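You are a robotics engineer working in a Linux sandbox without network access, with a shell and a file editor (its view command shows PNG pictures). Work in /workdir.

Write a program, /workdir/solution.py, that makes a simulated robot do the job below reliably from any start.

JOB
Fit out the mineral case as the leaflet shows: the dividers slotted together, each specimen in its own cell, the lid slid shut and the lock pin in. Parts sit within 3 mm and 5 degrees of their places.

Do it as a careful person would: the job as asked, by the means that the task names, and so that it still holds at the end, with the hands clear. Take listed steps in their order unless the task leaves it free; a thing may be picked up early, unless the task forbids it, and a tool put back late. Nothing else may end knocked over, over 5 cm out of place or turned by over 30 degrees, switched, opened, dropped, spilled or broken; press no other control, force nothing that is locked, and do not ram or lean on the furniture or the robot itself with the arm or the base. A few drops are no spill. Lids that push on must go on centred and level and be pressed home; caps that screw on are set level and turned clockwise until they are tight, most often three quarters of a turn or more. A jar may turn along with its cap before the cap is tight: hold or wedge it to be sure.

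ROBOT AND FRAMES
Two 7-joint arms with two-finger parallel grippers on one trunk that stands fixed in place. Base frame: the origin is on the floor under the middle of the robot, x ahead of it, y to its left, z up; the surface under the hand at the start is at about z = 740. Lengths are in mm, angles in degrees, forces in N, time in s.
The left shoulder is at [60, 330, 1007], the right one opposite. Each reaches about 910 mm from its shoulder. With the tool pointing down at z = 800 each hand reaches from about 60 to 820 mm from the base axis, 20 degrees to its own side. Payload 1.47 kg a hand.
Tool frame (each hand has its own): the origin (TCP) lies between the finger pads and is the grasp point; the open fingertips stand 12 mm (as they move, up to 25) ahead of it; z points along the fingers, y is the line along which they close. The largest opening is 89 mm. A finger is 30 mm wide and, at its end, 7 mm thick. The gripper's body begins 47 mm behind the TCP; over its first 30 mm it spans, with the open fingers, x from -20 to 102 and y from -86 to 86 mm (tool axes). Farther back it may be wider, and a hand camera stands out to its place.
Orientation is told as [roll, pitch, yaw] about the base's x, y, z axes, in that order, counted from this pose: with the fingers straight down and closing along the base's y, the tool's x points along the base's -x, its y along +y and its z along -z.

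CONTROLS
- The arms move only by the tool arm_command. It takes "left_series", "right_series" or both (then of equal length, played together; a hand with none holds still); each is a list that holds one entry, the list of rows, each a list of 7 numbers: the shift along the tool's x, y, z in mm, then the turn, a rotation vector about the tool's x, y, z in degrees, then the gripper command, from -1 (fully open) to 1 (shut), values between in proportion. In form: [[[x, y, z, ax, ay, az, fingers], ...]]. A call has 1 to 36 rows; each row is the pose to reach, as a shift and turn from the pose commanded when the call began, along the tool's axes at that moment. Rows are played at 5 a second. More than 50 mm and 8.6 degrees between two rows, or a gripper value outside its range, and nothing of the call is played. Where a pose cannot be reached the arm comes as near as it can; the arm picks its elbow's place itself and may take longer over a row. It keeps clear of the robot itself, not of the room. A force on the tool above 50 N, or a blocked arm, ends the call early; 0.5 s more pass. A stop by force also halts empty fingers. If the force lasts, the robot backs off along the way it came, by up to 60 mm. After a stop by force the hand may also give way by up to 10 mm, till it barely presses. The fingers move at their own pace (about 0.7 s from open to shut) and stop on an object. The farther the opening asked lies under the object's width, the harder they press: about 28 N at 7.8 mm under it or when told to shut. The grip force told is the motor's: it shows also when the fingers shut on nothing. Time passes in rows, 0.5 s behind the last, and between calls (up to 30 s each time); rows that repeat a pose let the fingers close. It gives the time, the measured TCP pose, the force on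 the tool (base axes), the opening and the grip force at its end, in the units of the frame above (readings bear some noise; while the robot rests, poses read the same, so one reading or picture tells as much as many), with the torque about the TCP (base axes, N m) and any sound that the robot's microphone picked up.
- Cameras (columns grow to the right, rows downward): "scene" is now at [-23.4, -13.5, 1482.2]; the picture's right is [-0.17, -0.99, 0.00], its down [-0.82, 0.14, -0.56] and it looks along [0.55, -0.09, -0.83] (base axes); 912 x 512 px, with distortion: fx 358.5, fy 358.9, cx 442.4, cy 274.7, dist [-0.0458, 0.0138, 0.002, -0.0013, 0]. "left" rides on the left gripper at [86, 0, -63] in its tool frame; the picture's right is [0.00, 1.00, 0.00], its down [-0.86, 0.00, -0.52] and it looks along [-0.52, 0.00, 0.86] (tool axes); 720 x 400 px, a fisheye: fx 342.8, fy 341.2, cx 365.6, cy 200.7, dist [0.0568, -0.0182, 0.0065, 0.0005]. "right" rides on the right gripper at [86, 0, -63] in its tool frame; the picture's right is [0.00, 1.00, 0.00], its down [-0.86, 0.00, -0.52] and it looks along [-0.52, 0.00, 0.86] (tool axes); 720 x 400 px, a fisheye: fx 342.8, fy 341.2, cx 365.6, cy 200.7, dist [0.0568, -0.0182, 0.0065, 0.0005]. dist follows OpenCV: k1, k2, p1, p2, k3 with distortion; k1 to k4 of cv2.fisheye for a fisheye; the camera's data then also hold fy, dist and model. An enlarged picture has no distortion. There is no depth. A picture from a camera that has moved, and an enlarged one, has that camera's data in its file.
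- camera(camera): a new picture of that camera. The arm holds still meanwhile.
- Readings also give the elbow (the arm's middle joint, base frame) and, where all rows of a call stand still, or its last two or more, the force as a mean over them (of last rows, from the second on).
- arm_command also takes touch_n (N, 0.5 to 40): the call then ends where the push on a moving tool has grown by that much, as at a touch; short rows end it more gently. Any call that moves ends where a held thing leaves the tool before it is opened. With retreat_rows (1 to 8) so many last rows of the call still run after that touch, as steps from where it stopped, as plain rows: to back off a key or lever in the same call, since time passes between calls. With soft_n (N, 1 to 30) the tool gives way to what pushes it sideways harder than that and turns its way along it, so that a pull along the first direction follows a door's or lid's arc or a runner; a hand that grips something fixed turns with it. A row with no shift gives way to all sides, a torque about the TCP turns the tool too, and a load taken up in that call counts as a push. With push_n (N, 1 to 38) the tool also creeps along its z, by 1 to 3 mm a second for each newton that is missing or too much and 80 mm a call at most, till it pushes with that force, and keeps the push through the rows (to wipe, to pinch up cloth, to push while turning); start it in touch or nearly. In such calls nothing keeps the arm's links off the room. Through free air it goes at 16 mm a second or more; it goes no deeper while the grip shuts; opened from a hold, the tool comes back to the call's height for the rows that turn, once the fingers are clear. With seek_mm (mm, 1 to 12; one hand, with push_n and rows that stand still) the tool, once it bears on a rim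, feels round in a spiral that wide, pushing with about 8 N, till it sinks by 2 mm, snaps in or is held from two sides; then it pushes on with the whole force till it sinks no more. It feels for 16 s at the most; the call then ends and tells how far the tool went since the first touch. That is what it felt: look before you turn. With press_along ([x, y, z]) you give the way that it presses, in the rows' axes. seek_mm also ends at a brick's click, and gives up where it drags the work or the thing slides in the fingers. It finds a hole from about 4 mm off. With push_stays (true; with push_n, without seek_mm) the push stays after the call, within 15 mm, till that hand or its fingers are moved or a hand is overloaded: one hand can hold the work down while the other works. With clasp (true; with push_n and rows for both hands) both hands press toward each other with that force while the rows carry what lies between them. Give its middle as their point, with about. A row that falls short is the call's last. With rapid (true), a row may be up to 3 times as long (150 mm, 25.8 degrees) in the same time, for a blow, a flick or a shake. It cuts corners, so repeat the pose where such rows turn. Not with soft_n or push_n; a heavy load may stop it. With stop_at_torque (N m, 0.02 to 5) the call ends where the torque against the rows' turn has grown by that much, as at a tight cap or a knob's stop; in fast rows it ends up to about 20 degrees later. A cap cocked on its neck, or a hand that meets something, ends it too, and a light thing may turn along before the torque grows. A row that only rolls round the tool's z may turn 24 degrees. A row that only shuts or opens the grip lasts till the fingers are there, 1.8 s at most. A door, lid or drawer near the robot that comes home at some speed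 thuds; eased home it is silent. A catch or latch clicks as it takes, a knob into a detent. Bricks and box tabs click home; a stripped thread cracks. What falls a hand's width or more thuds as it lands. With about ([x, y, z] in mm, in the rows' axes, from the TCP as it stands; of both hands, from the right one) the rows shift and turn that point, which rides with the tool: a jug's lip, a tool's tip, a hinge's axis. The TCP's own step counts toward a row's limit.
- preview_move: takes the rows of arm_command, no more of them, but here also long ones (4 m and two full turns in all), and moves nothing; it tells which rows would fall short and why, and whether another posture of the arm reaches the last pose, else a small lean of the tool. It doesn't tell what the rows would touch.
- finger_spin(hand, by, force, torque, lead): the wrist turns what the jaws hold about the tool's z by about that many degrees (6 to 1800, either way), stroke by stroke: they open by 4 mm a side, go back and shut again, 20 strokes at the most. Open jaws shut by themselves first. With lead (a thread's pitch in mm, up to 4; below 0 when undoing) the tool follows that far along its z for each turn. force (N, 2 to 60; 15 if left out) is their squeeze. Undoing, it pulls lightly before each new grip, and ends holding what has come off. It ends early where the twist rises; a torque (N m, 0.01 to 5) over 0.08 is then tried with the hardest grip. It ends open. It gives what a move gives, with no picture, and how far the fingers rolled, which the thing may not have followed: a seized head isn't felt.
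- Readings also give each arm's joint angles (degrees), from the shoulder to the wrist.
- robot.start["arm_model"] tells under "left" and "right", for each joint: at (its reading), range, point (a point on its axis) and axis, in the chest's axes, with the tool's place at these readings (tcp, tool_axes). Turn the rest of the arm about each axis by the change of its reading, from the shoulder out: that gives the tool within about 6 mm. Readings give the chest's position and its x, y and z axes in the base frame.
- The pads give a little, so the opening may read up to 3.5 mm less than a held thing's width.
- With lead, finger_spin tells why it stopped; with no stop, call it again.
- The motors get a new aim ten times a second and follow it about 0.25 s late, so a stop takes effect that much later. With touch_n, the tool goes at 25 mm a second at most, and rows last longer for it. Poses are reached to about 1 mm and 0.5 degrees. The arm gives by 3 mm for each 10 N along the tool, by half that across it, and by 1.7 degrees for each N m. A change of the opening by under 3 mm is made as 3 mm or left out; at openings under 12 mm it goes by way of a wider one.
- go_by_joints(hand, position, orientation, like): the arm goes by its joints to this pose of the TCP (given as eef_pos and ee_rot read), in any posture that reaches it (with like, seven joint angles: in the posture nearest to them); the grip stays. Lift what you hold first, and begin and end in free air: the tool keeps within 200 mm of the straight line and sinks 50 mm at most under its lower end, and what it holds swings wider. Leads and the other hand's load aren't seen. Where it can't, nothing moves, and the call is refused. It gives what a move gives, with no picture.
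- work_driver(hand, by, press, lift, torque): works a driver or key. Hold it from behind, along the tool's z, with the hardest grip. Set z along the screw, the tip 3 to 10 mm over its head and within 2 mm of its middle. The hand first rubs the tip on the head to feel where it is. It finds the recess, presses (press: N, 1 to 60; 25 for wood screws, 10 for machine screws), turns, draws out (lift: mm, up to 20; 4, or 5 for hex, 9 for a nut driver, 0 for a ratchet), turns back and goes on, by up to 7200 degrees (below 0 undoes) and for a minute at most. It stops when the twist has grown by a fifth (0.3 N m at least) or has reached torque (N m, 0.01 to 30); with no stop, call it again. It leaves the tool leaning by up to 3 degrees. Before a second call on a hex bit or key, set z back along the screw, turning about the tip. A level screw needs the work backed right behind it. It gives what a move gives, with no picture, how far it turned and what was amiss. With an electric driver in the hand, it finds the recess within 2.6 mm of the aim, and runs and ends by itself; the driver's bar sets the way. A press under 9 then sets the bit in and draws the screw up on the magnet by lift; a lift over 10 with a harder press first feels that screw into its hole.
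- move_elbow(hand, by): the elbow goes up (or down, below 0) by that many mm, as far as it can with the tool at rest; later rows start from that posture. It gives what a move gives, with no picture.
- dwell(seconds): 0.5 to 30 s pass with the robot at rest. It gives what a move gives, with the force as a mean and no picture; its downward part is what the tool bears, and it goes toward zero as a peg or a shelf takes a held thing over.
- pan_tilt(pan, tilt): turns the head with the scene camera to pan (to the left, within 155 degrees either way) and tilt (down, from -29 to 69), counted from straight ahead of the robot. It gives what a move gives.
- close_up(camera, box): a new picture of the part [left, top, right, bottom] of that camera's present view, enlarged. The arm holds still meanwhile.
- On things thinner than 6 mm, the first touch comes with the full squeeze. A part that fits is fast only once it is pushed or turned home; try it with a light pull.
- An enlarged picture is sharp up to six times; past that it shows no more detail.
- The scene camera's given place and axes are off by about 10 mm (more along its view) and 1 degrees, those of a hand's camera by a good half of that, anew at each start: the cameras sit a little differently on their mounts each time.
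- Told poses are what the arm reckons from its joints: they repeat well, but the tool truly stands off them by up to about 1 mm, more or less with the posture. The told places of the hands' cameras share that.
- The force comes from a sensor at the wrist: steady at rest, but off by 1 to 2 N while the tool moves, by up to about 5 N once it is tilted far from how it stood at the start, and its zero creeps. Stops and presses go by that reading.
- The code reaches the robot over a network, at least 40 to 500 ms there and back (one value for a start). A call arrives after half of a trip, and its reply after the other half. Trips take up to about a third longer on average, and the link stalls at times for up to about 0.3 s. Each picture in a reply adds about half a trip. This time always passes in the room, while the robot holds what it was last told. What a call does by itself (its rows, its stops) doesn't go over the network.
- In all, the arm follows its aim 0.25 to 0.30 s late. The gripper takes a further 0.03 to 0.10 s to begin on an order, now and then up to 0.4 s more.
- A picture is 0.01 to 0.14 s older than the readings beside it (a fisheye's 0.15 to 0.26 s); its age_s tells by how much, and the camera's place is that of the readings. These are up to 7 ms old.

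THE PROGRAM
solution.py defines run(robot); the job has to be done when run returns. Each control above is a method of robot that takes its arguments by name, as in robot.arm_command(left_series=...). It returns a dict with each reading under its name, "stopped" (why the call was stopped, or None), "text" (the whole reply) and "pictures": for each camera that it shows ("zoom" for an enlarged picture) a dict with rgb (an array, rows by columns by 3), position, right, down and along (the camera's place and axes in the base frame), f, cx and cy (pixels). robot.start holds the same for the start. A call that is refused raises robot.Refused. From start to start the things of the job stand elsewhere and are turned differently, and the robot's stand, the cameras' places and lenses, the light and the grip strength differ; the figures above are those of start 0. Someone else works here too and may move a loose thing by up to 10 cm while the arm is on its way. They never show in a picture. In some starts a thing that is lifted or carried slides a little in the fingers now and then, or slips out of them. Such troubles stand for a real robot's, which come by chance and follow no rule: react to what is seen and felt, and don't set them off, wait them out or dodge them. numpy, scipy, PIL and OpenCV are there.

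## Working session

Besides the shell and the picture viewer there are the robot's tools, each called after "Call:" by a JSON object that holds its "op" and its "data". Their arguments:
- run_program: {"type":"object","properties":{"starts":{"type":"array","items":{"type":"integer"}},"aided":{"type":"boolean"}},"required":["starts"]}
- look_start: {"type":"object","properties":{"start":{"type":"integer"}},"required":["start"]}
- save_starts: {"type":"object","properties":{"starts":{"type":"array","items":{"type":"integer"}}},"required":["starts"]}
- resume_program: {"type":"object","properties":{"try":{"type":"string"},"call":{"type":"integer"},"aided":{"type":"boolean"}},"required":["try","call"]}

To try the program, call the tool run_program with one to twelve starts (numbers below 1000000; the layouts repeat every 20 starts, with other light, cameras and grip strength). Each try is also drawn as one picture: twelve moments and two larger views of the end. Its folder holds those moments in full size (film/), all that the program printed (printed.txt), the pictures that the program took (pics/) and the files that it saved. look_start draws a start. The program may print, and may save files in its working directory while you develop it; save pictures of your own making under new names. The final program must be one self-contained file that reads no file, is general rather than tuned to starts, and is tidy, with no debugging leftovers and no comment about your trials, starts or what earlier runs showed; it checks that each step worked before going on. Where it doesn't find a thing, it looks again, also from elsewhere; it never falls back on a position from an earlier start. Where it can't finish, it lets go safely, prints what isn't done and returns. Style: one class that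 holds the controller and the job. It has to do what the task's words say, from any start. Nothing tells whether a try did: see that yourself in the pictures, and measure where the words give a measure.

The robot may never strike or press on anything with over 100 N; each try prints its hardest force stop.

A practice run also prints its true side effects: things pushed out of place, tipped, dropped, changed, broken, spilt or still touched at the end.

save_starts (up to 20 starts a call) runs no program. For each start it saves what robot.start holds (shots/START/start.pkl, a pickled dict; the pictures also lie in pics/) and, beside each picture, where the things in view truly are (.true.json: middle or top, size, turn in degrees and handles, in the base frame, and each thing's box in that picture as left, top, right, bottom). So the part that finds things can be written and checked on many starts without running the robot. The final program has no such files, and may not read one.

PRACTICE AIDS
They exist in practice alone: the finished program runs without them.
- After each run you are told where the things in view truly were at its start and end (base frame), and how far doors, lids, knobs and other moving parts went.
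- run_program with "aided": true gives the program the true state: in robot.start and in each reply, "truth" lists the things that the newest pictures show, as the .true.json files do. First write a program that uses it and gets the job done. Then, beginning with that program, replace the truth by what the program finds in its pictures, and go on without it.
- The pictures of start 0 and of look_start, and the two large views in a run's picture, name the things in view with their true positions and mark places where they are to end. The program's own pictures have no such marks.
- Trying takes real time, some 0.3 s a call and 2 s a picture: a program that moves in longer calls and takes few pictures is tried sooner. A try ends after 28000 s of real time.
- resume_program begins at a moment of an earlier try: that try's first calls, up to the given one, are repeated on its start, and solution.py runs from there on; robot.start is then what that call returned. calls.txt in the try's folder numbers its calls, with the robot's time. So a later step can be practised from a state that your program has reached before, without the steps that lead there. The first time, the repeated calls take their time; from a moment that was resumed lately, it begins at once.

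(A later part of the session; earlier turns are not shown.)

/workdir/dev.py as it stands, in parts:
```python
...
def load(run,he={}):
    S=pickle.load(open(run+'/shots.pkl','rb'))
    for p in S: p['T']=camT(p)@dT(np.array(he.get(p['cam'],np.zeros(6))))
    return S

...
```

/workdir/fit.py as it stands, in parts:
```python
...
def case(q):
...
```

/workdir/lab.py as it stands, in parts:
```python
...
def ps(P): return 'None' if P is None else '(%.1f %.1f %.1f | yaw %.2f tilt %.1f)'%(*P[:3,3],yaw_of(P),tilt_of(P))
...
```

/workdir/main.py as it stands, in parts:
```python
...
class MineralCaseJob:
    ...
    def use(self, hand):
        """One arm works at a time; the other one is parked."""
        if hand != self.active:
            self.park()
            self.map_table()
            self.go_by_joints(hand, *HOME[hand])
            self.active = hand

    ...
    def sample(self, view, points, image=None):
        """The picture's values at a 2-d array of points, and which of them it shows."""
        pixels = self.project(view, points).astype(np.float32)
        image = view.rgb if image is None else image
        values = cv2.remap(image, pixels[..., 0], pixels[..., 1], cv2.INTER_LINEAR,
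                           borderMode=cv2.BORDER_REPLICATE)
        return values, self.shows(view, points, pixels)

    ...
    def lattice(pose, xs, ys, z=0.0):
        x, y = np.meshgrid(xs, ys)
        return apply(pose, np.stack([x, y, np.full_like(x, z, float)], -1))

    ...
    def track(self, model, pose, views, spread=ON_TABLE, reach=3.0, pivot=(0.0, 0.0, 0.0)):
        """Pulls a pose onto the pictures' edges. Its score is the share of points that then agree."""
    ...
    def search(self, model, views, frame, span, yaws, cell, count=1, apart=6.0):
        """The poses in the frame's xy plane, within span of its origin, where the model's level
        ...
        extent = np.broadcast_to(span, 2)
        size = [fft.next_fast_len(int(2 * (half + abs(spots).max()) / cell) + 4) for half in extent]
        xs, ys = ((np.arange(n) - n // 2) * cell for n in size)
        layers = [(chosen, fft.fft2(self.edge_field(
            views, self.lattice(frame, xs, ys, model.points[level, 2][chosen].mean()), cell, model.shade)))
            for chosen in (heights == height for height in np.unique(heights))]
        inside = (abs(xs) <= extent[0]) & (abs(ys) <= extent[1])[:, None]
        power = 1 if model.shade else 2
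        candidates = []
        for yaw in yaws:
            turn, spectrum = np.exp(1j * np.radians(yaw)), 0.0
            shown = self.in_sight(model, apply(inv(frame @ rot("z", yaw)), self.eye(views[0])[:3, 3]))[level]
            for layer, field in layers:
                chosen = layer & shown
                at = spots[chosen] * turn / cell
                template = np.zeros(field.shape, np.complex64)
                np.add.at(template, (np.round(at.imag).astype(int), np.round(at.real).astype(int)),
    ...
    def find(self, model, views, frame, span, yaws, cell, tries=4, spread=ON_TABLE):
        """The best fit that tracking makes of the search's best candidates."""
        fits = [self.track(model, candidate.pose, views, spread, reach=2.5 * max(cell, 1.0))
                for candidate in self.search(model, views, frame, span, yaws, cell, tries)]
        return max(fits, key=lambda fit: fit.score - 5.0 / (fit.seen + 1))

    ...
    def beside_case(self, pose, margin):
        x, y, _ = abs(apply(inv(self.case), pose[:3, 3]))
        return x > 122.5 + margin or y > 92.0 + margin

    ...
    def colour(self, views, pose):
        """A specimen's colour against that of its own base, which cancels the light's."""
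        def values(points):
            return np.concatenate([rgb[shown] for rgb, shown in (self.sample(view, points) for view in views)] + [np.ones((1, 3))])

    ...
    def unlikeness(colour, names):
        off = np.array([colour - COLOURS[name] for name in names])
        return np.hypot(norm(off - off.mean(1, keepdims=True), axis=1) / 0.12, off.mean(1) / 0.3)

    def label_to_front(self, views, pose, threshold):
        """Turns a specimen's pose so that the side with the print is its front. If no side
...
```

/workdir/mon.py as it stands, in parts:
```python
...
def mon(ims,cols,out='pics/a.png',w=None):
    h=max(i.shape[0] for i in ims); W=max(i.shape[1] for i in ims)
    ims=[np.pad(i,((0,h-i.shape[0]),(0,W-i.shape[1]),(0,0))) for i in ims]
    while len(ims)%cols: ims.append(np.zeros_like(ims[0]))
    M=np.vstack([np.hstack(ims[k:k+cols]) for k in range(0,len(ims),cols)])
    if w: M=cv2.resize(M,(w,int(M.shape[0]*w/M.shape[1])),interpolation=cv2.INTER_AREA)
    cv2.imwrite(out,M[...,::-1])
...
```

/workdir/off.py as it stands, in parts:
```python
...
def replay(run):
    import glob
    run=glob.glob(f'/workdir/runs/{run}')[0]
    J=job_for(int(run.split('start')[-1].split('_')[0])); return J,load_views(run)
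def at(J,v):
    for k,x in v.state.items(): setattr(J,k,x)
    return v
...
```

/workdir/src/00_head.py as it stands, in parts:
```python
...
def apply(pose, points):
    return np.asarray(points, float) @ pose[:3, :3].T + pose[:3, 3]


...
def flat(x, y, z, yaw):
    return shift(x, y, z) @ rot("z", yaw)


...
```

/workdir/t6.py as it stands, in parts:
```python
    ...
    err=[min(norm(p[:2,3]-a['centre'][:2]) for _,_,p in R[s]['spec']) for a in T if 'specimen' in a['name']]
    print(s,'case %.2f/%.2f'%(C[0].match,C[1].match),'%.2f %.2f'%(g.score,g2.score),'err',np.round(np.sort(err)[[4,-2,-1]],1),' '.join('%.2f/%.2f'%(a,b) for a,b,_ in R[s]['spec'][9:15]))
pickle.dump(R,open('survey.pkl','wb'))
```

```bash
cd /workdir; cat src/80_job.py
```

```text
    # ---------------------------------------------------------------- dividers

    def seat_divider(self, number):
        self.bring_case(self.fillable)
        kind, seat = DIVIDER_SEATS[number]
        half, grip = DIVIDER_LENGTH[kind] / 2.0, DIVIDER_GRIP[kind]

        def better_end(pose):
            return min((np.eye(4), rot("z", 180.0)), key=lambda end: abs(self.roll("right", pose @ end @ grip)))

        hand, chosen, pose = self.approach(
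            kind, lambda pose: self.choose([better_end(pose) @ grip], [pose], ["right"]), 18.0, 110.0)
        self.grasp(hand, pose @ chosen, (1.0, 6.0), 14.0)
        self.lift(hand)
        self.loose[kind].pop(0)
        end = better_end(self.case @ seat)
        held = self.align(hand, seat @ end @ shift(6, 0, 0), inv(grip), 58.0,
                          lambda view, pose: self.held_divider(view, pose, half))

        def hover(along, height, dip):
            return (self.case @ seat @ shift(along - half, 0, height) @ rot("y", -dip) @ shift(half, 0, 0)
                    @ end @ inv(held))

        # It has 1 mm of play between the walls, so its ends go in one after the other.
        dip = 4.0 if kind == "short" else 1.0
        self.move(hand, hover(2.5, 51.0, dip))
        entered = self.move(hand, hover(2.5, 39.0, dip), hover(-0.5, 38.0, dip), hover(-0.5, 27.0, dip),
                            hover(0.0, 26.0, 0.0), stride=1.8, turn=1.5, touch_n=6.0)
        above = self.feel(hand, hover(0.0, -4.0, 0.0), 6.0, 3.0) - 4.0 if entered else 26.0
        if 2.5 < above < 14.0:
            self.feel(hand, hover(0.0, -8.0, 0.0), 20.0)
            self.move(hand, shift(0, 0, 4) @ self.aim[hand])
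            above = self.feel(hand, hover(0.0, -4.0, 0.0), 6.0) - 4.0
        self.require(above < 3.5, "it does not go into its slots")
        self.release(hand, 14.0)
        self.seated.append(number)

    def held_divider(self, view, pose, half):
        """The end that lies under the camera tells where the divider is."""
        sides = self.outline([((1 - half, -2, 20), (12 - half, -2, 20), 0.5),
                              ((12 - half, 2, 20), (1 - half, 2, 20), 0.5)], 0.0)
        end = [((-half, 1.0, 0), (-half, -1.0, 0), 0.1)]
        for edges, spread in ((sides, (0, 5, 0, 0, 0, 0)), (end, (10, 0, 0, 0, 0, 0))):
            pose = self.track(self.edge_model(edges, [], SHADES["wood on green"]), pose, [view], spread, 5.0).pose
        return pose

    # ---------------------------------------------------------------- specimens

    def place_specimen(self, name):
        self.bring_case(self.fillable)

        def direct(pose):
            return self.choose(SQUARE_GRIPS, [pose, self.case @ CELLS[name]], ["right"]) or self.choose(
                SQUARE_GRIPS, [pose, self.case @ CELLS[name]], ["left"])

        def plan(pose):
            return direct(pose) or self.choose(SPECIMEN_GRIPS, [pose])

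        for _ in range(3):
            hand, grip, pose = self.approach(name, plan, 46.0, 65.0)
            if tilt_of(grip) < 1.0 and abs(grip[1, 1]) > 0.9 and self.usable(hand, self.case @ CELLS[name] @ grip):
                break
            self.relay(name, hand, grip, pose)
        else:
            raise RuntimeError("no hand reaches both it and its cell")
        held = self.pick_specimen(hand, grip, pose)
        for _ in range(3):
            held = self.align(hand, CELLS[name], held, 52.0, self.held_specimen)
            goal = self.case @ CELLS[name] @ inv(held)
            self.move(hand, shift(0, 0, 49) @ goal)
            self.feel(hand, shift(0, 0, 25) @ goal, 4.0, 4.0)
            if self.feel(hand, shift(0, 0, 15) @ goal, 3.0, 1.5) < 1.5 and self.feel(hand, shift(0, 0, -1.5) @ goal, 4.0) < 6.0:
                self.release(hand, self.gap(hand) + 5.0, 75.0)
                self.filled.append(name)
                del self.loose[name]
                self.refit_case(self.look(hand))
                return
        raise RuntimeError("it does not go into its cell")

    def pick_specimen(self, hand, grip, pose):
        """Lifts a specimen and returns its pose in the tool's frame."""
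        self.grasp(hand, pose @ grip, (14.0, 36.0), 46.0)
        self.lift(hand, 15.0)
        view = self.look(hand, apply(self.aim[hand] @ inv(grip), corners((-32, 32), (-32, 32))))
        fit = self.find(self.models["specimen"], [view], view.tool @ inv(grip) @ shift(0, 2, 0), 6.0,
                        np.arange(-12, 13, 3), 0.7, 4, (5, 5, 3, 0, 0, 10))
        return inv(view.tool) @ fit.pose

    def held_specimen(self, view, pose):
        """A specimen can slide in the fingers only along their pads."""
        model = self.models["specimen"]
        fits = [self.track(model, pose @ shift(x, 0, z), [view], (5, 0, 5, 0, 0, 0), 1.5)
                for z in (0, -2, -4, -6, 2) for x in (0, -3, 3)]
        fit = max(fits, key=lambda fit: fit.score - 0.01 * norm(fit.pose[:3, 3] - pose[:3, 3]))
        return self.track(model, fit.pose, [view], (1, 1, 0, 0, 0, 3), 0.7).pose

    def relay(self, name, hand, grip, pose, taken=False):
        """Moves a specimen to a free spot from which the right hand can take it to its cell."""
        cell = self.case @ CELLS[name]
        upright = [option for option in SQUARE_GRIPS if self.usable("right", cell @ option)] or SQUARE_GRIPS
        places = (flat(*spot, yaw_of(pose) + turn)
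                  for spot in self.free_spots((pose[:3, 3] + cell[:3, 3]) / 2.0, 48.0, taken)
                  for turn in (0, 30, -30, 60, -60, 90, -90, 135, -135, 180))
        place = next((place for place in places if self.usable(hand, place @ grip, 10.0)
                      and self.choose(upright, [place], ["right"], 40.0)), None)
        self.require(place is not None, "there is no free spot to pass it on")
        self.grasp(hand, pose @ grip, (14.0, 40.0), 46.0)
        self.lift(hand)
        self.set_down(hand, place @ grip)
        self.loose[name] = [place]

    # ---------------------------------------------------------------- lid and pin

    def slide_lid(self):
        if not self.lid_on:
            self.enter_lid()
        for _ in range(3):
            lid = self.sight_lid()
            out = apply(inv(self.case), lid[:3, 3])[0]
            if out < 1.2:
                return
            choice = self.choose(LID_GRIPS, [lid, self.case @ shift(0, 0, LEDGE)])
            self.require(choice, "the lid's handle is out of reach")
            hand, grip = choice
            self.go(hand, lid @ grip @ shift(0, 0, -40), 36.0)
            self.grasp(hand, lid @ grip, (11.0, 19.0), 36.0)
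            self.load = None
            self.feel(hand, self.case @ shift(-3.0, 0, LEDGE) @ grip, 12.0, 4.0)
            self.release(hand, 36.0)
        raise RuntimeError("the lid does not shut")

    def enter_lid(self):
        """Takes the lid by its handle, leads its nose into the grooves and slides it along them."""
        self.approach("lid", lambda pose: self.choose(LID_GRIPS, [pose]), 36.0, 150.0)
        self.bring_case(self.closable)
        hand, grip, pose = self.approach(
            "lid", lambda pose: self.choose(LID_GRIPS, [pose, *self.lid_way(self.case)]), 36.0, 150.0)
        self.grasp(hand, pose @ grip, (11.0, 19.0), 36.0)
        self.lift(hand)

        def nose_at(x, z, dip):
            return self.case @ shift(x, 0, LEDGE + z) @ rot("y", -dip) @ shift(-LID_NOSE, 0, 0) @ grip

        ready = nose_at(130.0, 25.0, 1.5)
        if abs(self.roll(hand, ready) - self.roll(hand, self.aim[hand])) > 40.0:
            for end in (self.aim[hand], ready):
                self.carry(hand, flat(420.0, SHOULDER[hand][1], CRUISE, 180.0 - self.roll(hand, end) - yaw_of(grip))
                           @ shift(*-grip[:3, 3]) @ grip)
        self.carry(hand, ready)
        view = self.look(hand)
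        grip = inv(self.held_lid(view, view.tool @ inv(grip))) @ view.tool
        self.move(hand, nose_at(130.0, 5.0, 1.5), stride=7.0)
        for x, z, dip in ((111, 5, 1.5), (111, -3, 1.5), (97, -2, 1.2), (80, -1, 0.8), (50, 0, 0.4), (20, 0.3, 0.1),
                          (-100, 0.4, 0)):
            if self.feel(hand, nose_at(x, z, dip), 6.0, 3.0 if x > 90 else 4.0) > 3.0:
                self.lid_on = self.gap(hand) < 1.5 and x < 80
                if self.gap(hand) > 1.5:
                    self.move(hand, nose_at(max(x, 20), z, dip), nose_at(135.0, 0.0, 0.5), stride=6.0)
                raise RuntimeError("the lid does not run in its grooves")
        self.load = None
        self.lid_on = True
        self.feel(hand, nose_at(LID_NOSE - 2.5, 0.4, 0.0), 8.0)
        self.release(hand, 36.0)

    def held_lid(self, view, pose):
        handle = shift(HOLE_X, 0.0, 10.0)
        starts = [(0, y, z, roll, 0, 0) for roll in (0, 2, -2, 4, -4, 6, -6) for z in (0, -3, -6) for y in (0, 3, -3)]
        fits = [self.track(self.models["lid"], pose @ handle @ nudge(start) @ inv(handle), [view],
                           (1, 3, 3, 0, 0.1, 0.1), 1.5, handle[:3, 3]) for start in starts]
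        return max(fits, key=lambda fit: fit.score - 0.02 * norm(step_of(inv(pose) @ fit.pose))).pose

    def sight_lid(self, hands=tuple(SHOULDER)):
        """Finds the case again, and returns the pose of the lid in its grooves."""
        lid = self.case @ shift(0, 0, LEDGE)
        choice = self.choose(grips(HOLE_X - 30.0, 0, 140.0, (180, 90, 270, 0)), [lid], hands)
        self.require(choice, "the lid is out of sight")
        hand, above = choice
        self.go(hand, lid @ above, FULL_GAP)
        view = self.look(hand)
        fit = self.find(self.case_model(), [view], self.case, 15.0, (-2, -1, 0, 1, 2), 1.0, spread=FLAT_ON_TABLE)
        self.require(fit.score > 0.5, "the case is not where it was")
        self.case = flat(*fit.pose[:2, 3], TABLE, yaw_of(fit.pose))
        fit = self.find(self.models["lid"], [view], fit.pose @ shift(110, 0, LEDGE), (115.0, 3.0), (0,), 1.0, 6,
                        (10, 1, 0, 0, 0, 0.5))
        self.require(fit.score > 0.5, "the lid is not seen in its grooves")
        return flat(*fit.pose[:2, 3], TABLE + LEDGE, yaw_of(fit.pose))

    def can_lean(self, hand, pin, spare=0.0):
        """Whether the hand can take the leaning grip on the pin, with the lean across its forearm."""
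        pose = pin @ LEANING_PIN_GRIP
        return self.usable(hand, pose, spare) and 45.0 + spare < abs(self.roll(hand, pose)) < 135.0 - spare

    def lock_lid(self):
        if not self.pin_in:
            self.insert_pin()
        above = self.press_pin()
        self.pin_in = above > -5.0
        self.require(abs(above) < 2.5, "the pin is not home")

    def insert_pin(self):
        """The pin lies flat and has to end upright, so it is gripped with the tool leaning by about
        half a right angle, and put in with the tool leaning the other way."""
        self.survey()
        hand = next((hand for hand in SHOULDER if self.can_lean(hand, self.case @ PIN_SEAT)), None)
        self.require(hand, "the lock's hole is out of reach")
        seat = self.sight_lid([hand]) @ shift(0, 0, -LEDGE) @ PIN_SEAT
        pose = self.lay_pin_ready(hand)
        goal = pose @ LEANING_PIN_GRIP
        self.go(hand, shift(0, 0, 60) @ goal, 32.0)
        self.move(hand, shift(0, 0, 12) @ goal)
        self.require(self.feel(hand, shift(0, 0, -8) @ goal, 3.0, 2.0) < 16.0, "the fingers met something beside the pin")
        self.move(hand, shift(0, 0, 1) @ self.aim[hand])
        self.shut(hand, (10.0, 16.0), 32.0)
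        view = self.look(hand, apply(pose, corners((-30, 40), (-30, 30))))
        fit = self.track(self.models["pin"], pose, [view])
        self.require(fit.score > 0.5, "the pin is not seen in the fingers")
        held = inv(view.tool) @ fit.pose
        self.require(self.move(hand, shift(0, 0, 25) @ self.aim[hand], stride=7.0), "it was lost as it was lifted")
        self.carry(hand, shift(0, 0, PIN_SHAFT + 30.0) @ seat @ inv(held))
        self.move(hand, shift(0, 0, PIN_SHAFT + 5.0) @ seat @ inv(held))
        view = self.look(hand, apply(seat, corners((-45, 15), (-30, 30))))
        held = inv(view.tool) @ self.track(self.models["pin"], view.tool @ held, [view], (5, 2, 0, 0, 0, 3), 4.0).pose
        for miss in [0.0] + [radius * 1j ** quarter for radius in (2.0, 2.5 + 2.5j, 4.5) for quarter in range(4)]:
            goal = seat @ shift(0, miss.imag, miss.real) @ inv(held)
            self.move(hand, shift(0, 0, PIN_SHAFT + 4.0) @ goal)
            if self.feel(hand, shift(0, 0, 12) @ goal, 4.0, 2.0) < 6.0:
                break
            self.move(hand, shift(0, 0, 6) @ self.aim[hand])
        else:
            raise RuntimeError("the pin does not find its hole")
        self.require(self.gap(hand) > 1.5, "it was lost on the way")
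        self.release(hand, 24.0)
        self.pin_in = True

    def lay_pin_ready(self, hand):
        """Lays the pin where that hand has room to take it with the leaning grip, unless it lies so."""
        def ready(pose, spare):
            behind = self.lattice(pose, np.arange(-180.0, -35.0, 10.0), np.arange(-70.0, 71.0, 10.0))
            return self.can_lean(hand, pose, spare) and not self.map_at(self.occupied, behind).any()

        def plan(pose):
            return self.choose(PIN_GRIPS, [pose], [hand]) or self.choose(PIN_GRIPS, [pose])

        for _ in range(4):
            taker, grip, pose = self.approach("pin", plan, 32.0, 75.0)
            if taker == hand and ready(pose, 0.0):
                return pose
            places = [flat(x, y, TABLE + 7.0, self.bearing(hand, shift(x, y, 0)) + turn)
                      for x, y, _ in self.free_spots(pose[:3, 3], 50.0) for turn in (-90, 90)]
            place = next((place for place in places if ready(place, 25.0) and self.usable(taker, place @ grip, 10.0)
                          and self.choose(PIN_GRIPS, [place], [hand], 25.0)), None)
            if place is None and taker != hand:
                place = next((place for place in places if self.usable(taker, place @ grip, 10.0)
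                              and self.choose(PIN_GRIPS, [place], [hand], 25.0)), None)
            self.require(place is not None, "there is no room to take the pin up")
            self.grasp(taker, pose @ grip, (10.0, 16.0), 32.0)
            self.lift(taker)
            self.set_down(taker, place @ grip)
            self.loose["pin"] = [place]
        raise RuntimeError("the pin does not stay where it is laid")

    def press_pin(self):
        """Presses where the pin's head belongs with the shut fingers. Returns how far it then stands
        above its place; if there is no pin, that is below zero."""
        top = grips(HOLE_X, 0, LEDGE + HANDLE_TOP + PIN_HEAD + 3.0, (180, 90, 270, 0))
        choice = self.choose(top, [self.case], sorted(SHOULDER, key=lambda hand: hand != self.active))
        self.require(choice, "the pin's head is out of reach")
        hand, goal = choice[0], self.case @ choice[1]
        self.go(hand, shift(0, 0, 30) @ goal, 0.0)
        above = self.feel(hand, shift(0, 0, -7) @ goal, 6.0) - 7.0
        if above > 1.5:
            self.feel(hand, shift(0, 0, -12) @ goal, 30.0)
            self.move(hand, shift(0, 0, 5) @ self.aim[hand])
            above = self.feel(hand, shift(0, 0, -7) @ goal, 6.0) - 7.0
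        self.move(hand, shift(0, 0, 50) @ goal)
        return above

    # ---------------------------------------------------------------- the job

    def let_go(self):
        """Puts back what the working hand still holds, and draws the hand clear."""
        hand = self.active
        if hand is None:
            return
        if self.load and self.gap(hand) > 1.5:
            try:
                self.set_down(hand, self.load.origin)
                return
            except RuntimeError as trouble:
                print(f"It could not be put back: {trouble}.")
        self.release(hand, max(self.grip[hand], self.gap(hand) + 8.0))

    def attempt(self, step, *arguments):
        """Does a step; after trouble it lets go, looks at the table anew and tries again."""
        for number in range(5):
            try:
                if number and step != self.prepare:
                    self.survey()
                step(*arguments)
                return True
            except (RuntimeError, self.robot.Refused) as trouble:
                print(f"{step.__name__}{arguments}: {trouble}.")
                self.let_go()
        return False

    def run(self):
        steps = [("finding the case", self.prepare)]
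        steps += [(f"divider {number + 1}", self.seat_divider, number) for number in range(len(DIVIDER_SEATS))]
        steps += [(name, self.place_specimen, name) for name in CELLS]
        steps += [("the lid", self.slide_lid), ("the pin", self.lock_lid)]
        while steps and self.attempt(*steps[0][1:]):
            steps.pop(0)
        self.park()
        print("Not done: " + ", ".join(step[0] for step in steps) if steps else "The case is fitted out and locked.")


def run(robot):
    MineralCaseJob(robot).run()
```

```bash
cd /workdir; cat off.py v.py mon.py ed.py lg sm; ls runs; nproc; free -g
```

```text
from lab import *
from mon import mon
def job_for(start):
    return MineralCaseJob(SimpleNamespace(start=pickle.load(open(f'/workdir/shots/{start%20}/start.pkl','rb'))))
def views_of(J,run):
    V=[]
    for p in pickle.load(open(run+'/shots.pkl','rb')):
        v=J.view_of(p['cam'],p); v.tag=p.get('tag'); v.truth=p.get('truth'); v.obj=p.get('obj'); v.gap=p.get('gap'); V.append(v)
    return V
def replay(run):
    import glob
    run=glob.glob(f'/workdir/runs/{run}')[0]
    J=job_for(int(run.split('start')[-1].split('_')[0])); return J,load_views(run)
def at(J,v):
    for k,x in v.state.items(): setattr(J,k,x)
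    return v
def draw(J,v,items,im=None):
    im=v.rgb.astype(np.uint8).copy() if im is None else im
    for m,P in items:
        W=apply(P,m.points);uv=J.project(v,W);ok=J.shows(v,W,uv)&J.in_sight(m,apply(inv(P),J.eye(v)[:3,3]))
        for u in uv[ok]: cv2.circle(im,tuple((u*8).round().astype(int).tolist()),9,(0,255,255),-1,cv2.LINE_AA,3)
    return im
import sys
from off import *
J,V=replay(sys.argv[1]); ns=[int(a) for a in sys.argv[2:]]
if not ns: print([(n,v.by) for n,v in V.items()])
else: mon([V[n].rgb.astype(np.uint8) for n in ns],2 if len(ns)<7 else 3,w=1400)
import sys,pickle,cv2,numpy as np
def mon(ims,cols,out='pics/a.png',w=None):
    h=max(i.shape[0] for i in ims); W=max(i.shape[1] for i in ims)
    ims=[np.pad(i,((0,h-i.shape[0]),(0,W-i.shape[1]),(0,0))) for i in ims]
    while len(ims)%cols: ims.append(np.zeros_like(ims[0]))
    M=np.vstack([np.hstack(ims[k:k+cols]) for k in range(0,len(ims),cols)])
    if w: M=cv2.resize(M,(w,int(M.shape[0]*w/M.shape[1])),interpolation=cv2.INTER_AREA)
    cv2.imwrite(out,M[...,::-1])
if __name__=='__main__':
    S=pickle.load(open(sys.argv[1]+'/shots.pkl','rb'))
    mon([S[int(k)]['rgb'] for k in sys.argv[2].split(',')],int(sys.argv[3]),w=int(sys.argv[4]) if len(sys.argv)>4 else None)
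def sub(f,a,b,n=1):
    import glob; f=glob.glob('/workdir/src/'+f+'*')[0] if not f.endswith('.py') else f
    s=open(f).read(); assert s.count(a)==n,(f,a,s.count(a)); open(f,'w').write(s.replace(a,b))
def between(f,a,b,new):
    import glob; f=glob.glob('/workdir/src/'+f+'*')[0]
    s=open(f).read(); i=s.index(a); j=s.index(b,i+1) if b else len(s); open(f,'w').write(s[:i]+new+s[j:])
#!/bin/bash
# lg RUN [from-pattern] [n]: compact log
f=$(ls -d /workdir/runs/$1*|head -1)/log.txt
sed -E 's/ q\[[^]]*\]//; s/stopped in row ([0-9]+) \((left|right) hand\): /r\1 /; s/the force on the tool changed by/dF/' $f | awk -v p="${2:-=====}" '$0~p{f=1} f' | head -${3:-60} | cut -c1-${W:-190}
#!/bin/bash
# sm RUN: troubles per start
for d in /workdir/runs/$1*; do echo "## $(basename $d) calls $(grep -c '^#' $d/log.txt) slips $(grep -c 'left the tool' $d/log.txt)"; awk '/=====/{s=$2 $3} /TROUBLE/{print "  " s, NR, $0} /Traceback|Error/{print}' $d/log.txt | cut -c1-150 | head -${2:-8}; done
002_start1
003_start3
004_start5
005_start5
006_start12
006_start15
006_start5
007_start5
008_start5
009_start5
010_start5
011_start5
012_start5
013_start5
014_start5
015_start5
016_start0
016_start1
016_start2
016_start3
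016_start4
016_start5
016_start6
016_start7
016_start8
016_start9
017_start10
017_start11
017_start12
017_start13
017_start14
017_start15
017_start16
017_start17
017_start18
017_start19
018_start3
018_start8
019_start3
019_start8
020_start0
020_start1
020_start10
020_start13
020_start3
020_start5
021_start22
021_start24
021_start26
021_start27
021_start29
021_start30
021_start31
021_start32
021_start33
021_start34
021_start35
021_start36
2
               total        used        free      shared  buff/cache   available
Mem:               3           0           3           0           0           3
Swap:              0           0           0
```

```bash
cd /workdir; cat > t13.py <<'E'
from off import *
import glob
rows=[];D=[]
for run in sorted(glob.glob('runs/021*')+glob.glob('runs/020*')+glob.glob('runs/019*')):
    J,V=replay(run[5:])
    for n,v in V.items():
        if getattr(v,'by',0)!='inspect' or not v.step or v.step[0]!='place_specimen': continue
        at(J,v); name=v.step[1][0]
        # the specimen nearest to the picture's centre
        cand=[p[0] for k,p in J.loose.items() if k in CELLS and p]
        if name not in J.loose or not J.loose[name]: continue
        fit=J.find(J.models['base'],[v],J.loose[name][0],22.0,np.arange(-20,21,4),1.0,spread=FLAT_ON_TABLE)
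        if fit.score<0.7: continue
        P=J.label_to_front([v],fit.pose,6.0)
        tr=[a for a in v.truth or [] if a['name'].split()[0] in CELLS and norm(np.array(a['centre'][:2])-P[:2,3])<10]
        t=tr[0]['name'].split()[0] if tr else name+'?'
        strip=J.lattice(P,np.arange(-20,20,0.2),np.arange(-14,-24,-0.2),BASE_TOP+.5)
        im,sh=J.sample(v,strip)
        top,_=J.sample(v,J.lattice(P,np.arange(-20,20,0.2),np.arange(20,-14,-0.2),20))
        D.append(dict(run=run,n=n,name=name,true=t,col=J.colour([v],P),strip=im,top=top,pose=P,eye=apply(inv(P),J.eye(v)[:3,3])))
pickle.dump(D,open('ident.pkl','wb'))
print(len(D))
E
time python3 t13.py
cat > t14.py <<'E'
from off import *
D=pickle.load(open('ident.pkl','rb'))
for nm in CELLS:
    c=np.array([d['col'] for d in D if d['true'].rstrip('?')==nm]); 
    if len(c): print(nm,len(c),c.mean(0),'sd lum %.2f hue %.2f'%(c.mean(1).std(),norm((c-c.mean(1,keepdims=True)).std(0))),'lum range %.2f %.2f'%(c.mean(1).min(),c.mean(1).max()))
print([(d['run'],d['name'],d['true']) for d in D if d['name']!=d['true'].rstrip('?')])
ims=[np.vstack([d['top'],d['strip']]).clip(0,255).astype(np.uint8) for nm in('obsidian','galena') for d in [d for d in D if d['true']==nm][:12]]
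mon(ims,8,w=1400)
E
python3 t14.py
```

```text
245
pyrite 24 [-0.01 -0.09 -0.58] sd lum 0.44 hue 0.33 lum range -0.86 0.45
malachite 17 [-1.45 -0.59 -0.96] sd lum 0.10 hue 0.06 lum range -1.22 -0.86
quartz 69 [0.   0.01 0.06] sd lum 0.08 hue 0.03 lum range -0.15 0.19
garnet 19 [-0.59 -1.32 -1.26] sd lum 0.42 hue 0.24 lum range -1.47 -0.34
lapis 13 [-1.04 -0.76 -0.04] sd lum 0.10 hue 0.05 lum range -0.72 -0.40
calcite 14 [ 0.23 -0.06 -0.61] sd lum 0.11 hue 0.17 lum range -0.24 0.17
obsidian 17 [-1.58 -1.61 -1.58] sd lum 0.15 hue 0.04 lum range -1.82 -1.35
sulphur 15 [-0.03 -0.13 -1.5 ] sd lum 0.07 hue 0.10 lum range -0.66 -0.42
amethyst 15 [-0.6  -0.99 -0.26] sd lum 0.08 hue 0.03 lum range -0.75 -0.49
galena 18 [-0.98 -0.95 -0.85] sd lum 0.15 hue 0.05 lum range -1.13 -0.62
rhodonite 12 [ 0.11 -0.35 -0.16] sd lum 0.09 hue 0.03 lum range -0.33 -0.02
amazonite 12 [-0.78 -0.31 -0.32] sd lum 0.20 hue 0.10 lum range -0.89 -0.23
[('runs/021_start35', 'obsidian', 'galena'), ('runs/021_start35', 'galena', 'obsidian'), ('runs/021_start35', 'galena', 'obsidian')]
real	0m44.722s
user	0m43.672s
sys	0m0.872s
```

View /workdir/pics/a.png

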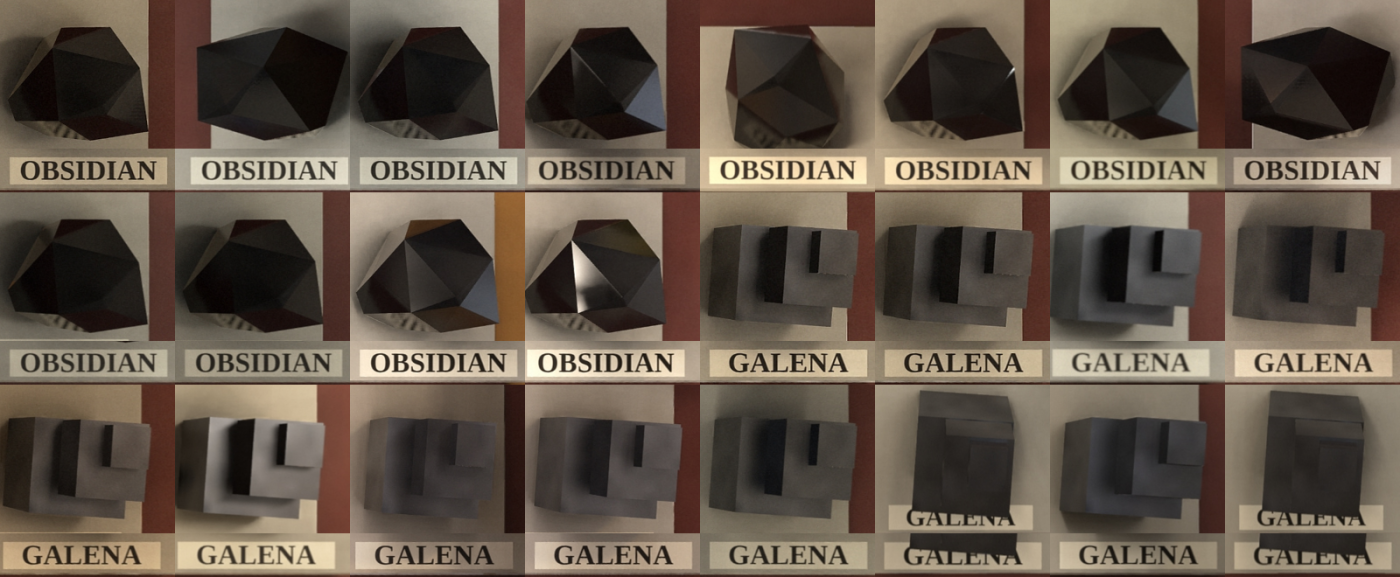

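```bash
cd /workdir; cat > t15.py <<'E'
from off import *
D=pickle.load(open('ident.pkl','rb'))
def word(ink):
    xs=np.flatnonzero((ink>0.5).sum(0)>1); ys=np.flatnonzero((ink>0.5).sum(1)>8)
    if len(xs)<20 or len(ys)<5: return None
    w=cv2.GaussianBlur(cv2.resize(ink[ys[0]:ys[-1]+1,xs[0]:xs[-1]+1],(128,16),interpolation=cv2.INTER_AREA),(0,0),SX,sigmaY=SY)
    w=w-w.mean(1,keepdims=True); return w.ravel()/norm(w)
for font,th in((cv2.FONT_HERSHEY_TRIPLEX,2),(cv2.FONT_HERSHEY_TRIPLEX,4),(cv2.FONT_HERSHEY_COMPLEX,3),(cv2.FONT_HERSHEY_SIMPLEX,4)):
  for SX,SY in((1,1),(1.5,1),(2,1)):
    T={n:word(cv2.putText(np.zeros((60,400),np.uint8),n.upper(),(5,50),font,1.5,255,th,cv2.LINE_AA)/np.float32(255)) for n in CELLS}
    res=[]
    for d in D:
        g=d['strip'].mean(-1)[13:38,12:188]
        bg=np.percentile(g,85); ink=np.clip((bg-g)/(bg-np.percentile(g,5)+1e-3),0,1).astype(np.float32)
        w=word(ink); t=d['true'].rstrip('?')
        if w is None: res.append((t,0,0));continue
        s={n:T[n]@w for n in T}; res.append((t,s[t],max(x for n,x in s.items() if n!=t)))
    a=np.array([r[1:] for r in res])
    print(font,th,SX,'right',(a[:,0]>a[:,1]).sum(),len(a),[ '%.2f/%.2f'%tuple(np.median(a[[r[0]==n for r in res]],0)) for n in CELLS])
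ims=[d['strip'].clip(0,255).astype(np.uint8) for nm in CELLS for d in [d for d in D if d['true'].rstrip('?')==nm][:7]]
mon(ims,7,w=1400); print(cv2.__version__)
E
python3 t15.py
```

```text
4 2 1 right 232 245 ['0.71/0.16', '0.39/0.29', '0.77/0.39', '0.74/0.36', '0.26/0.30', '0.58/0.17', '0.65/0.19', '0.66/0.18', '0.52/0.15', '0.76/0.32', '0.76/0.32', '0.55/0.36']
4 2 1.5 right 234 245 ['0.73/0.15', '0.47/0.29', '0.77/0.40', '0.76/0.37', '0.29/0.31', '0.64/0.22', '0.67/0.18', '0.69/0.20', '0.59/0.16', '0.78/0.33', '0.76/0.33', '0.59/0.37']
4 2 2 right 239 245 ['0.74/0.14', '0.55/0.28', '0.77/0.40', '0.77/0.37', '0.32/0.30', '0.68/0.27', '0.69/0.18', '0.69/0.24', '0.64/0.18', '0.78/0.33', '0.74/0.32', '0.60/0.34']
4 4 1 right 231 245 ['0.66/0.16', '0.37/0.27', '0.73/0.37', '0.71/0.32', '0.24/0.32', '0.55/0.18', '0.61/0.15', '0.60/0.19', '0.51/0.17', '0.72/0.32', '0.67/0.26', '0.50/0.33']
4 4 1.5 right 232 245 ['0.68/0.15', '0.45/0.28', '0.72/0.37', '0.73/0.33', '0.27/0.32', '0.60/0.23', '0.62/0.15', '0.63/0.22', '0.56/0.18', '0.73/0.33', '0.67/0.27', '0.54/0.34']
4 4 2 right 237 245 ['0.69/0.14', '0.52/0.28', '0.71/0.36', '0.73/0.34', '0.31/0.31', '0.64/0.27', '0.63/0.14', '0.65/0.25', '0.60/0.19', '0.74/0.31', '0.66/0.27', '0.56/0.33']
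3 3 1 right 239 245 ['0.57/0.14', '0.46/0.33', '0.72/0.32', '0.78/0.29', '0.35/0.33', '0.69/0.20', '0.61/0.17', '0.62/0.15', '0.48/0.14', '0.72/0.34', '0.70/0.36', '0.56/0.43']
3 3 1.5 right 242 245 ['0.60/0.14', '0.52/0.33', '0.71/0.33', '0.79/0.30', '0.38/0.33', '0.72/0.25', '0.62/0.16', '0.65/0.19', '0.54/0.16', '0.73/0.34', '0.71/0.36', '0.59/0.41']
3 3 2 right 244 245 ['0.62/0.13', '0.56/0.32', '0.69/0.32', '0.78/0.30', '0.40/0.32', '0.74/0.30', '0.64/0.16', '0.66/0.22', '0.58/0.18', '0.73/0.33', '0.69/0.34', '0.59/0.39']
0 4 1 right 225 245 ['0.46/0.12', '0.41/0.29', '0.76/0.21', '0.70/0.21', '0.01/0.19', '0.69/0.40', '0.29/0.27', '0.46/0.09', '0.54/0.19', '0.53/0.24', '0.61/0.34', '0.64/0.29']
0 4 1.5 right 229 245 ['0.51/0.14', '0.47/0.31', '0.77/0.22', '0.70/0.22', '0.05/0.19', '0.71/0.44', '0.36/0.26', '0.49/0.09', '0.58/0.19', '0.56/0.25', '0.65/0.35', '0.66/0.32']
0 4 2 right 229 245 ['0.56/0.19', '0.52/0.31', '0.77/0.25', '0.71/0.25', '0.11/0.18', '0.73/0.45', '0.41/0.24', '0.52/0.11', '0.61/0.21', '0.58/0.25', '0.66/0.36', '0.65/0.32']
4.12.0
```

View /workdir/pics/a.png

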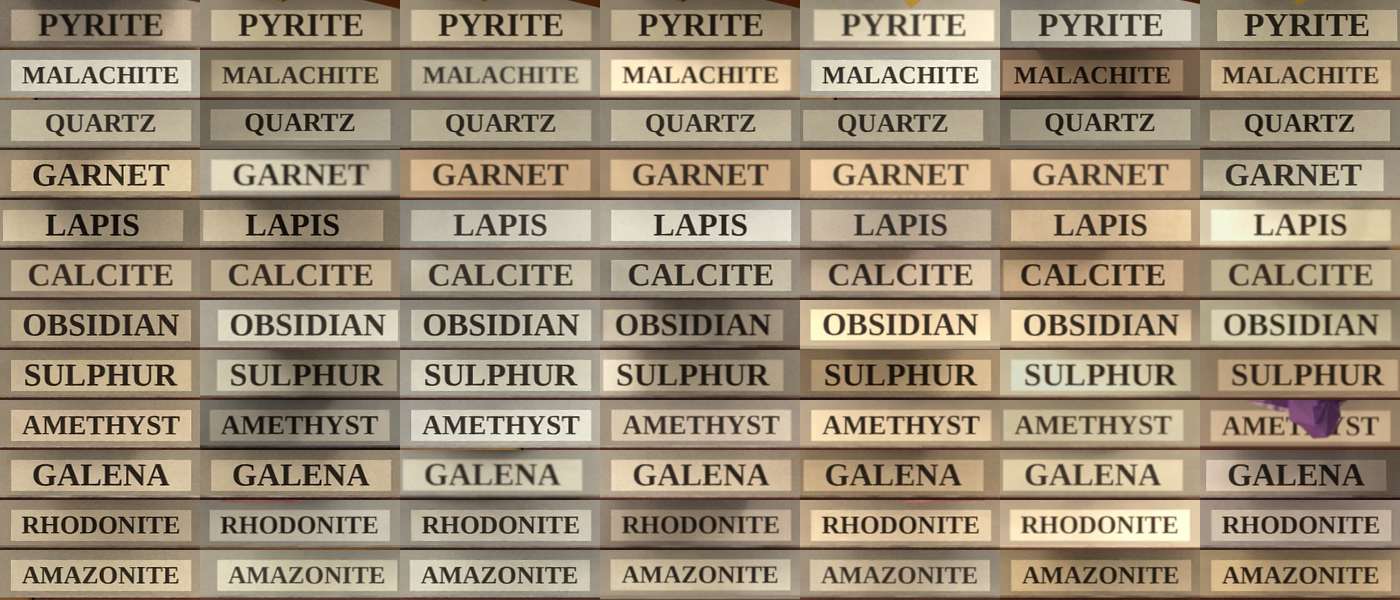

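```bash
cd /workdir; cat > t15.py <<'E'
from off import *
D=pickle.load(open('ident.pkl','rb'))
def word(ink):
    x,y,w,h=cv2.boundingRect((ink>0.55).astype(np.uint8))
    if w<20 or h<5: return None
    w=cv2.GaussianBlur(cv2.resize(ink[y:y+h,x:x+w],(128,16),interpolation=cv2.INTER_AREA),(0,0),SX,sigmaY=SY)
    w=w-w.mean(1,keepdims=True); return w.ravel()/norm(w)
def text(n,font,th):
    out=[]
    for c in n.upper():
        g=cv2.putText(np.zeros((60,60),np.uint8),c,(5,45),font,1.5,255,th,cv2.LINE_AA)
        x,_,w,_=cv2.boundingRect(g)
        out.append(cv2.resize(g[:,x-1:x+w+1],({'I':16,'M':39,'S':23,'P':25}.get(c,30),60)))
    return np.hstack(out)/np.float32(255)
for font,th in((cv2.FONT_HERSHEY_TRIPLEX,2),(cv2.FONT_HERSHEY_COMPLEX,2),(cv2.FONT_HERSHEY_COMPLEX,3),):
  for SX,SY in((1.5,1),(2,1)):
    T={n:word(text(n,font,th)) for n in CELLS}
    res=[]
    for d in D:
        g=d['strip'].mean(-1)[13:38,8:192].astype(np.float32)
        ink=1-g/cv2.morphologyEx(g,cv2.MORPH_CLOSE,np.ones((1,25),np.uint8),borderType=cv2.BORDER_REPLICATE); ink=ink/np.percentile(ink,97)
        w=word(ink); t=d['true'].rstrip('?')
        if w is None: res.append((t,0,0));continue
        s={n:T[n]@w for n in T}; res.append((t,s[t],max(x for n,x in s.items() if n!=t)))
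    a=np.array([r[1:] for r in res])
    print(font,th,SX,'right',(a[:,0]>a[:,1]).sum(),len(a),[ '%.2f/%.2f'%tuple(np.median(a[[r[0]==n for r in res]],0)) for n in CELLS],np.sort(a[:,0])[:12],a[:,1].max())
k=np.argsort(a[:,0])[:14]; mon([D[i]['strip'].clip(0,255).astype(np.uint8) for i in k],7,w=1400)
E
python3 t15.py
```

```text
4 2 1.5 right 242 245 ['0.66/0.17', '0.66/0.28', '0.50/0.31', '0.55/0.39', '0.83/0.19', '0.71/0.29', '0.86/0.16', '0.76/0.16', '0.77/0.15', '0.72/0.31', '0.30/0.25', '0.56/0.21'] [0.19 0.25 0.26 0.27 0.28 0.29 0.3  0.3  0.3  0.32 0.36 0.36] 0.44160336
4 2 2 right 245 245 ['0.69/0.18', '0.68/0.27', '0.55/0.30', '0.60/0.39', '0.85/0.22', '0.74/0.28', '0.85/0.18', '0.78/0.16', '0.76/0.17', '0.74/0.32', '0.39/0.25', '0.57/0.25'] [0.32 0.33 0.33 0.35 0.35 0.36 0.37 0.38 0.38 0.39 0.4  0.43] 0.43024194
3 2 1.5 right 243 245 ['0.68/0.15', '0.69/0.27', '0.46/0.31', '0.59/0.35', '0.82/0.20', '0.73/0.31', '0.85/0.19', '0.78/0.14', '0.76/0.15', '0.73/0.31', '0.38/0.31', '0.60/0.22'] [0.26 0.26 0.28 0.28 0.32 0.32 0.35 0.35 0.35 0.35 0.36 0.37] 0.41988719
3 2 2 right 245 245 ['0.71/0.17', '0.69/0.27', '0.52/0.31', '0.63/0.35', '0.84/0.21', '0.75/0.31', '0.84/0.21', '0.79/0.14', '0.74/0.18', '0.74/0.31', '0.47/0.29', '0.61/0.25'] [0.3  0.3  0.32 0.37 0.39 0.4  0.42 0.42 0.43 0.43 0.44 0.44] 0.4020332
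3 3 1.5 right 242 245 ['0.62/0.20', '0.67/0.29', '0.51/0.29', '0.62/0.36', '0.80/0.21', '0.73/0.33', '0.82/0.21', '0.67/0.16', '0.74/0.18', '0.70/0.34', '0.35/0.31', '0.59/0.22'] [0.25 0.3  0.31 0.31 0.31 0.33 0.33 0.33 0.34 0.35 0.38 0.4 ] 0.41955936
3 3 2 right 245 245 ['0.65/0.22', '0.66/0.28', '0.55/0.29', '0.65/0.35', '0.81/0.21', '0.74/0.32', '0.80/0.22', '0.68/0.15', '0.72/0.20', '0.71/0.33', '0.43/0.30', '0.59/0.26'] [0.33 0.34 0.35 0.37 0.37 0.39 0.4  0.41 0.41 0.42 0.43 0.44] 0.3945346
```

```bash
cd /workdir; sed -i "s/{'I':16,'M':39,'S':23,'P':25}.get(c,30)/{'I':16,'M':39,'S':23,'P':25,**dict.fromkeys('OHGQ',32),**dict.fromkeys('ETL',28)}.get(c,30)/" t15.py; python3 t15.py
```

```text
4 2 1.5 right 245 245 ['0.87/0.19', '0.78/0.29', '0.74/0.25', '0.82/0.47', '0.88/0.21', '0.84/0.28', '0.80/0.25', '0.86/0.23', '0.83/0.11', '0.79/0.37', '0.78/0.39', '0.74/0.33'] [0.45 0.48 0.48 0.5  0.59 0.61 0.61 0.64 0.66 0.66 0.67 0.67] 0.49414137
4 2 2 right 245 245 ['0.87/0.23', '0.76/0.27', '0.75/0.26', '0.81/0.47', '0.88/0.23', '0.84/0.28', '0.81/0.24', '0.86/0.25', '0.81/0.15', '0.80/0.37', '0.77/0.35', '0.71/0.33'] [0.39 0.48 0.49 0.51 0.58 0.6  0.6  0.63 0.66 0.66 0.67 0.68] 0.49210542
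3 2 1.5 right 245 245 ['0.82/0.15', '0.76/0.30', '0.71/0.27', '0.82/0.44', '0.85/0.18', '0.81/0.30', '0.80/0.24', '0.86/0.21', '0.81/0.10', '0.81/0.35', '0.77/0.41', '0.73/0.33'] [0.42 0.44 0.44 0.46 0.58 0.6  0.6  0.61 0.63 0.63 0.63 0.64] 0.47586605
3 2 2 right 245 245 ['0.83/0.19', '0.74/0.27', '0.73/0.29', '0.81/0.44', '0.86/0.20', '0.82/0.30', '0.80/0.24', '0.85/0.23', '0.78/0.15', '0.82/0.35', '0.76/0.36', '0.70/0.33'] [0.36 0.45 0.45 0.48 0.57 0.59 0.6  0.62 0.63 0.64 0.65 0.65] 0.46649796
3 3 1.5 right 245 245 ['0.82/0.19', '0.75/0.29', '0.73/0.31', '0.79/0.43', '0.85/0.16', '0.82/0.33', '0.75/0.28', '0.77/0.25', '0.78/0.15', '0.77/0.33', '0.78/0.39', '0.72/0.37'] [0.42 0.47 0.47 0.49 0.58 0.58 0.59 0.62 0.63 0.64 0.65 0.65] 0.45991576
3 3 2 right 245 245 ['0.83/0.20', '0.71/0.29', '0.73/0.32', '0.78/0.42', '0.85/0.17', '0.81/0.33', '0.76/0.27', '0.76/0.26', '0.76/0.18', '0.77/0.33', '0.75/0.35', '0.69/0.37'] [0.36 0.47 0.47 0.49 0.56 0.57 0.57 0.6  0.62 0.64 0.64 0.66] 0.44712913
```

```bash
cd /workdir; cat > t16.py <<'E'
from off import *
J,V=replay('021_start34')
vs=[v for v in V.values() if v.by=='candidates']
print([(v.n,v.step) for v in vs][:4])
v=at(J,vs[0]); x,y=J.case[:2,3]+(150,0)
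print(ps(J.case),[(a['name'],a['centre'],a['yaw']) for a in v.truth if 'galena' in a['name']])
found=J.search(J.models['base'],[v],flat(x-30,y,TABLE,0),(170,260),np.arange(0,90,6),1.5,24,55.0)
for it in found[:8]:
    f=J.track(J.models['base'],it.pose,[v]); print(ps(it.pose),'%.2f %.2f'%(it.match,f.score),J.beside_case(it.pose,15),J.colour([v],f.pose),J.unlikeness(J.colour([v],f.pose),['galena']))
m=[u for u in V.values() if u.by=='map_table' and u.n<v.n][-1]
mon([v.rgb.astype(np.uint8),m.rgb.astype(np.uint8)],2,w=1500)
E
python3 t16.py
```

```text
[(428, ('place_specimen', ('galena',))), (431, ('place_specimen', ('galena',))), (434, ('place_specimen', ('galena',))), (437, ('place_specimen', ('galena',)))]
(595.3 -203.7 740.0 | yaw -91.42 tilt 0.0) [('galena specimen', [741.0, -245.0, 754.0], -43.0)]
(740.8 -244.2 740.0 | yaw 48.00 tilt 0.0) 0.85 0.97 True [0.14 0.18 0.33] [3.76]
(587.8 -229.2 740.0 | yaw -0.00 tilt 0.0) 0.75 0.67 False [-0.95 -0.99 -0.94] [0.37]
(590.8 -119.7 740.0 | yaw -0.00 tilt 0.0) 0.72 0.65 False [-0.9  -0.53  0.28] [6.98]
(644.8 -230.7 740.0 | yaw -0.00 tilt 0.0) 0.72 0.63 False [0.27 0.3  0.31] [3.93]
(646.3 -173.7 740.0 | yaw -0.00 tilt 0.0) 0.72 0.68 False [-0.96 -0.14 -0.48] [4.98]
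(644.8 -286.2 740.0 | yaw -0.00 tilt 0.0) 0.71 0.62 False [-0.41 -1.2  -1.21] [5.56]
(586.3 -284.7 740.0 | yaw 84.00 tilt 0.0) 0.70 0.55 False [ 0.3   0.28 -1.08] [9.96]
(647.8 -118.2 740.0 | yaw -0.00 tilt 0.0) 0.68 0.55 False [ 0.06 -0.13 -0.79] [5.96]
```

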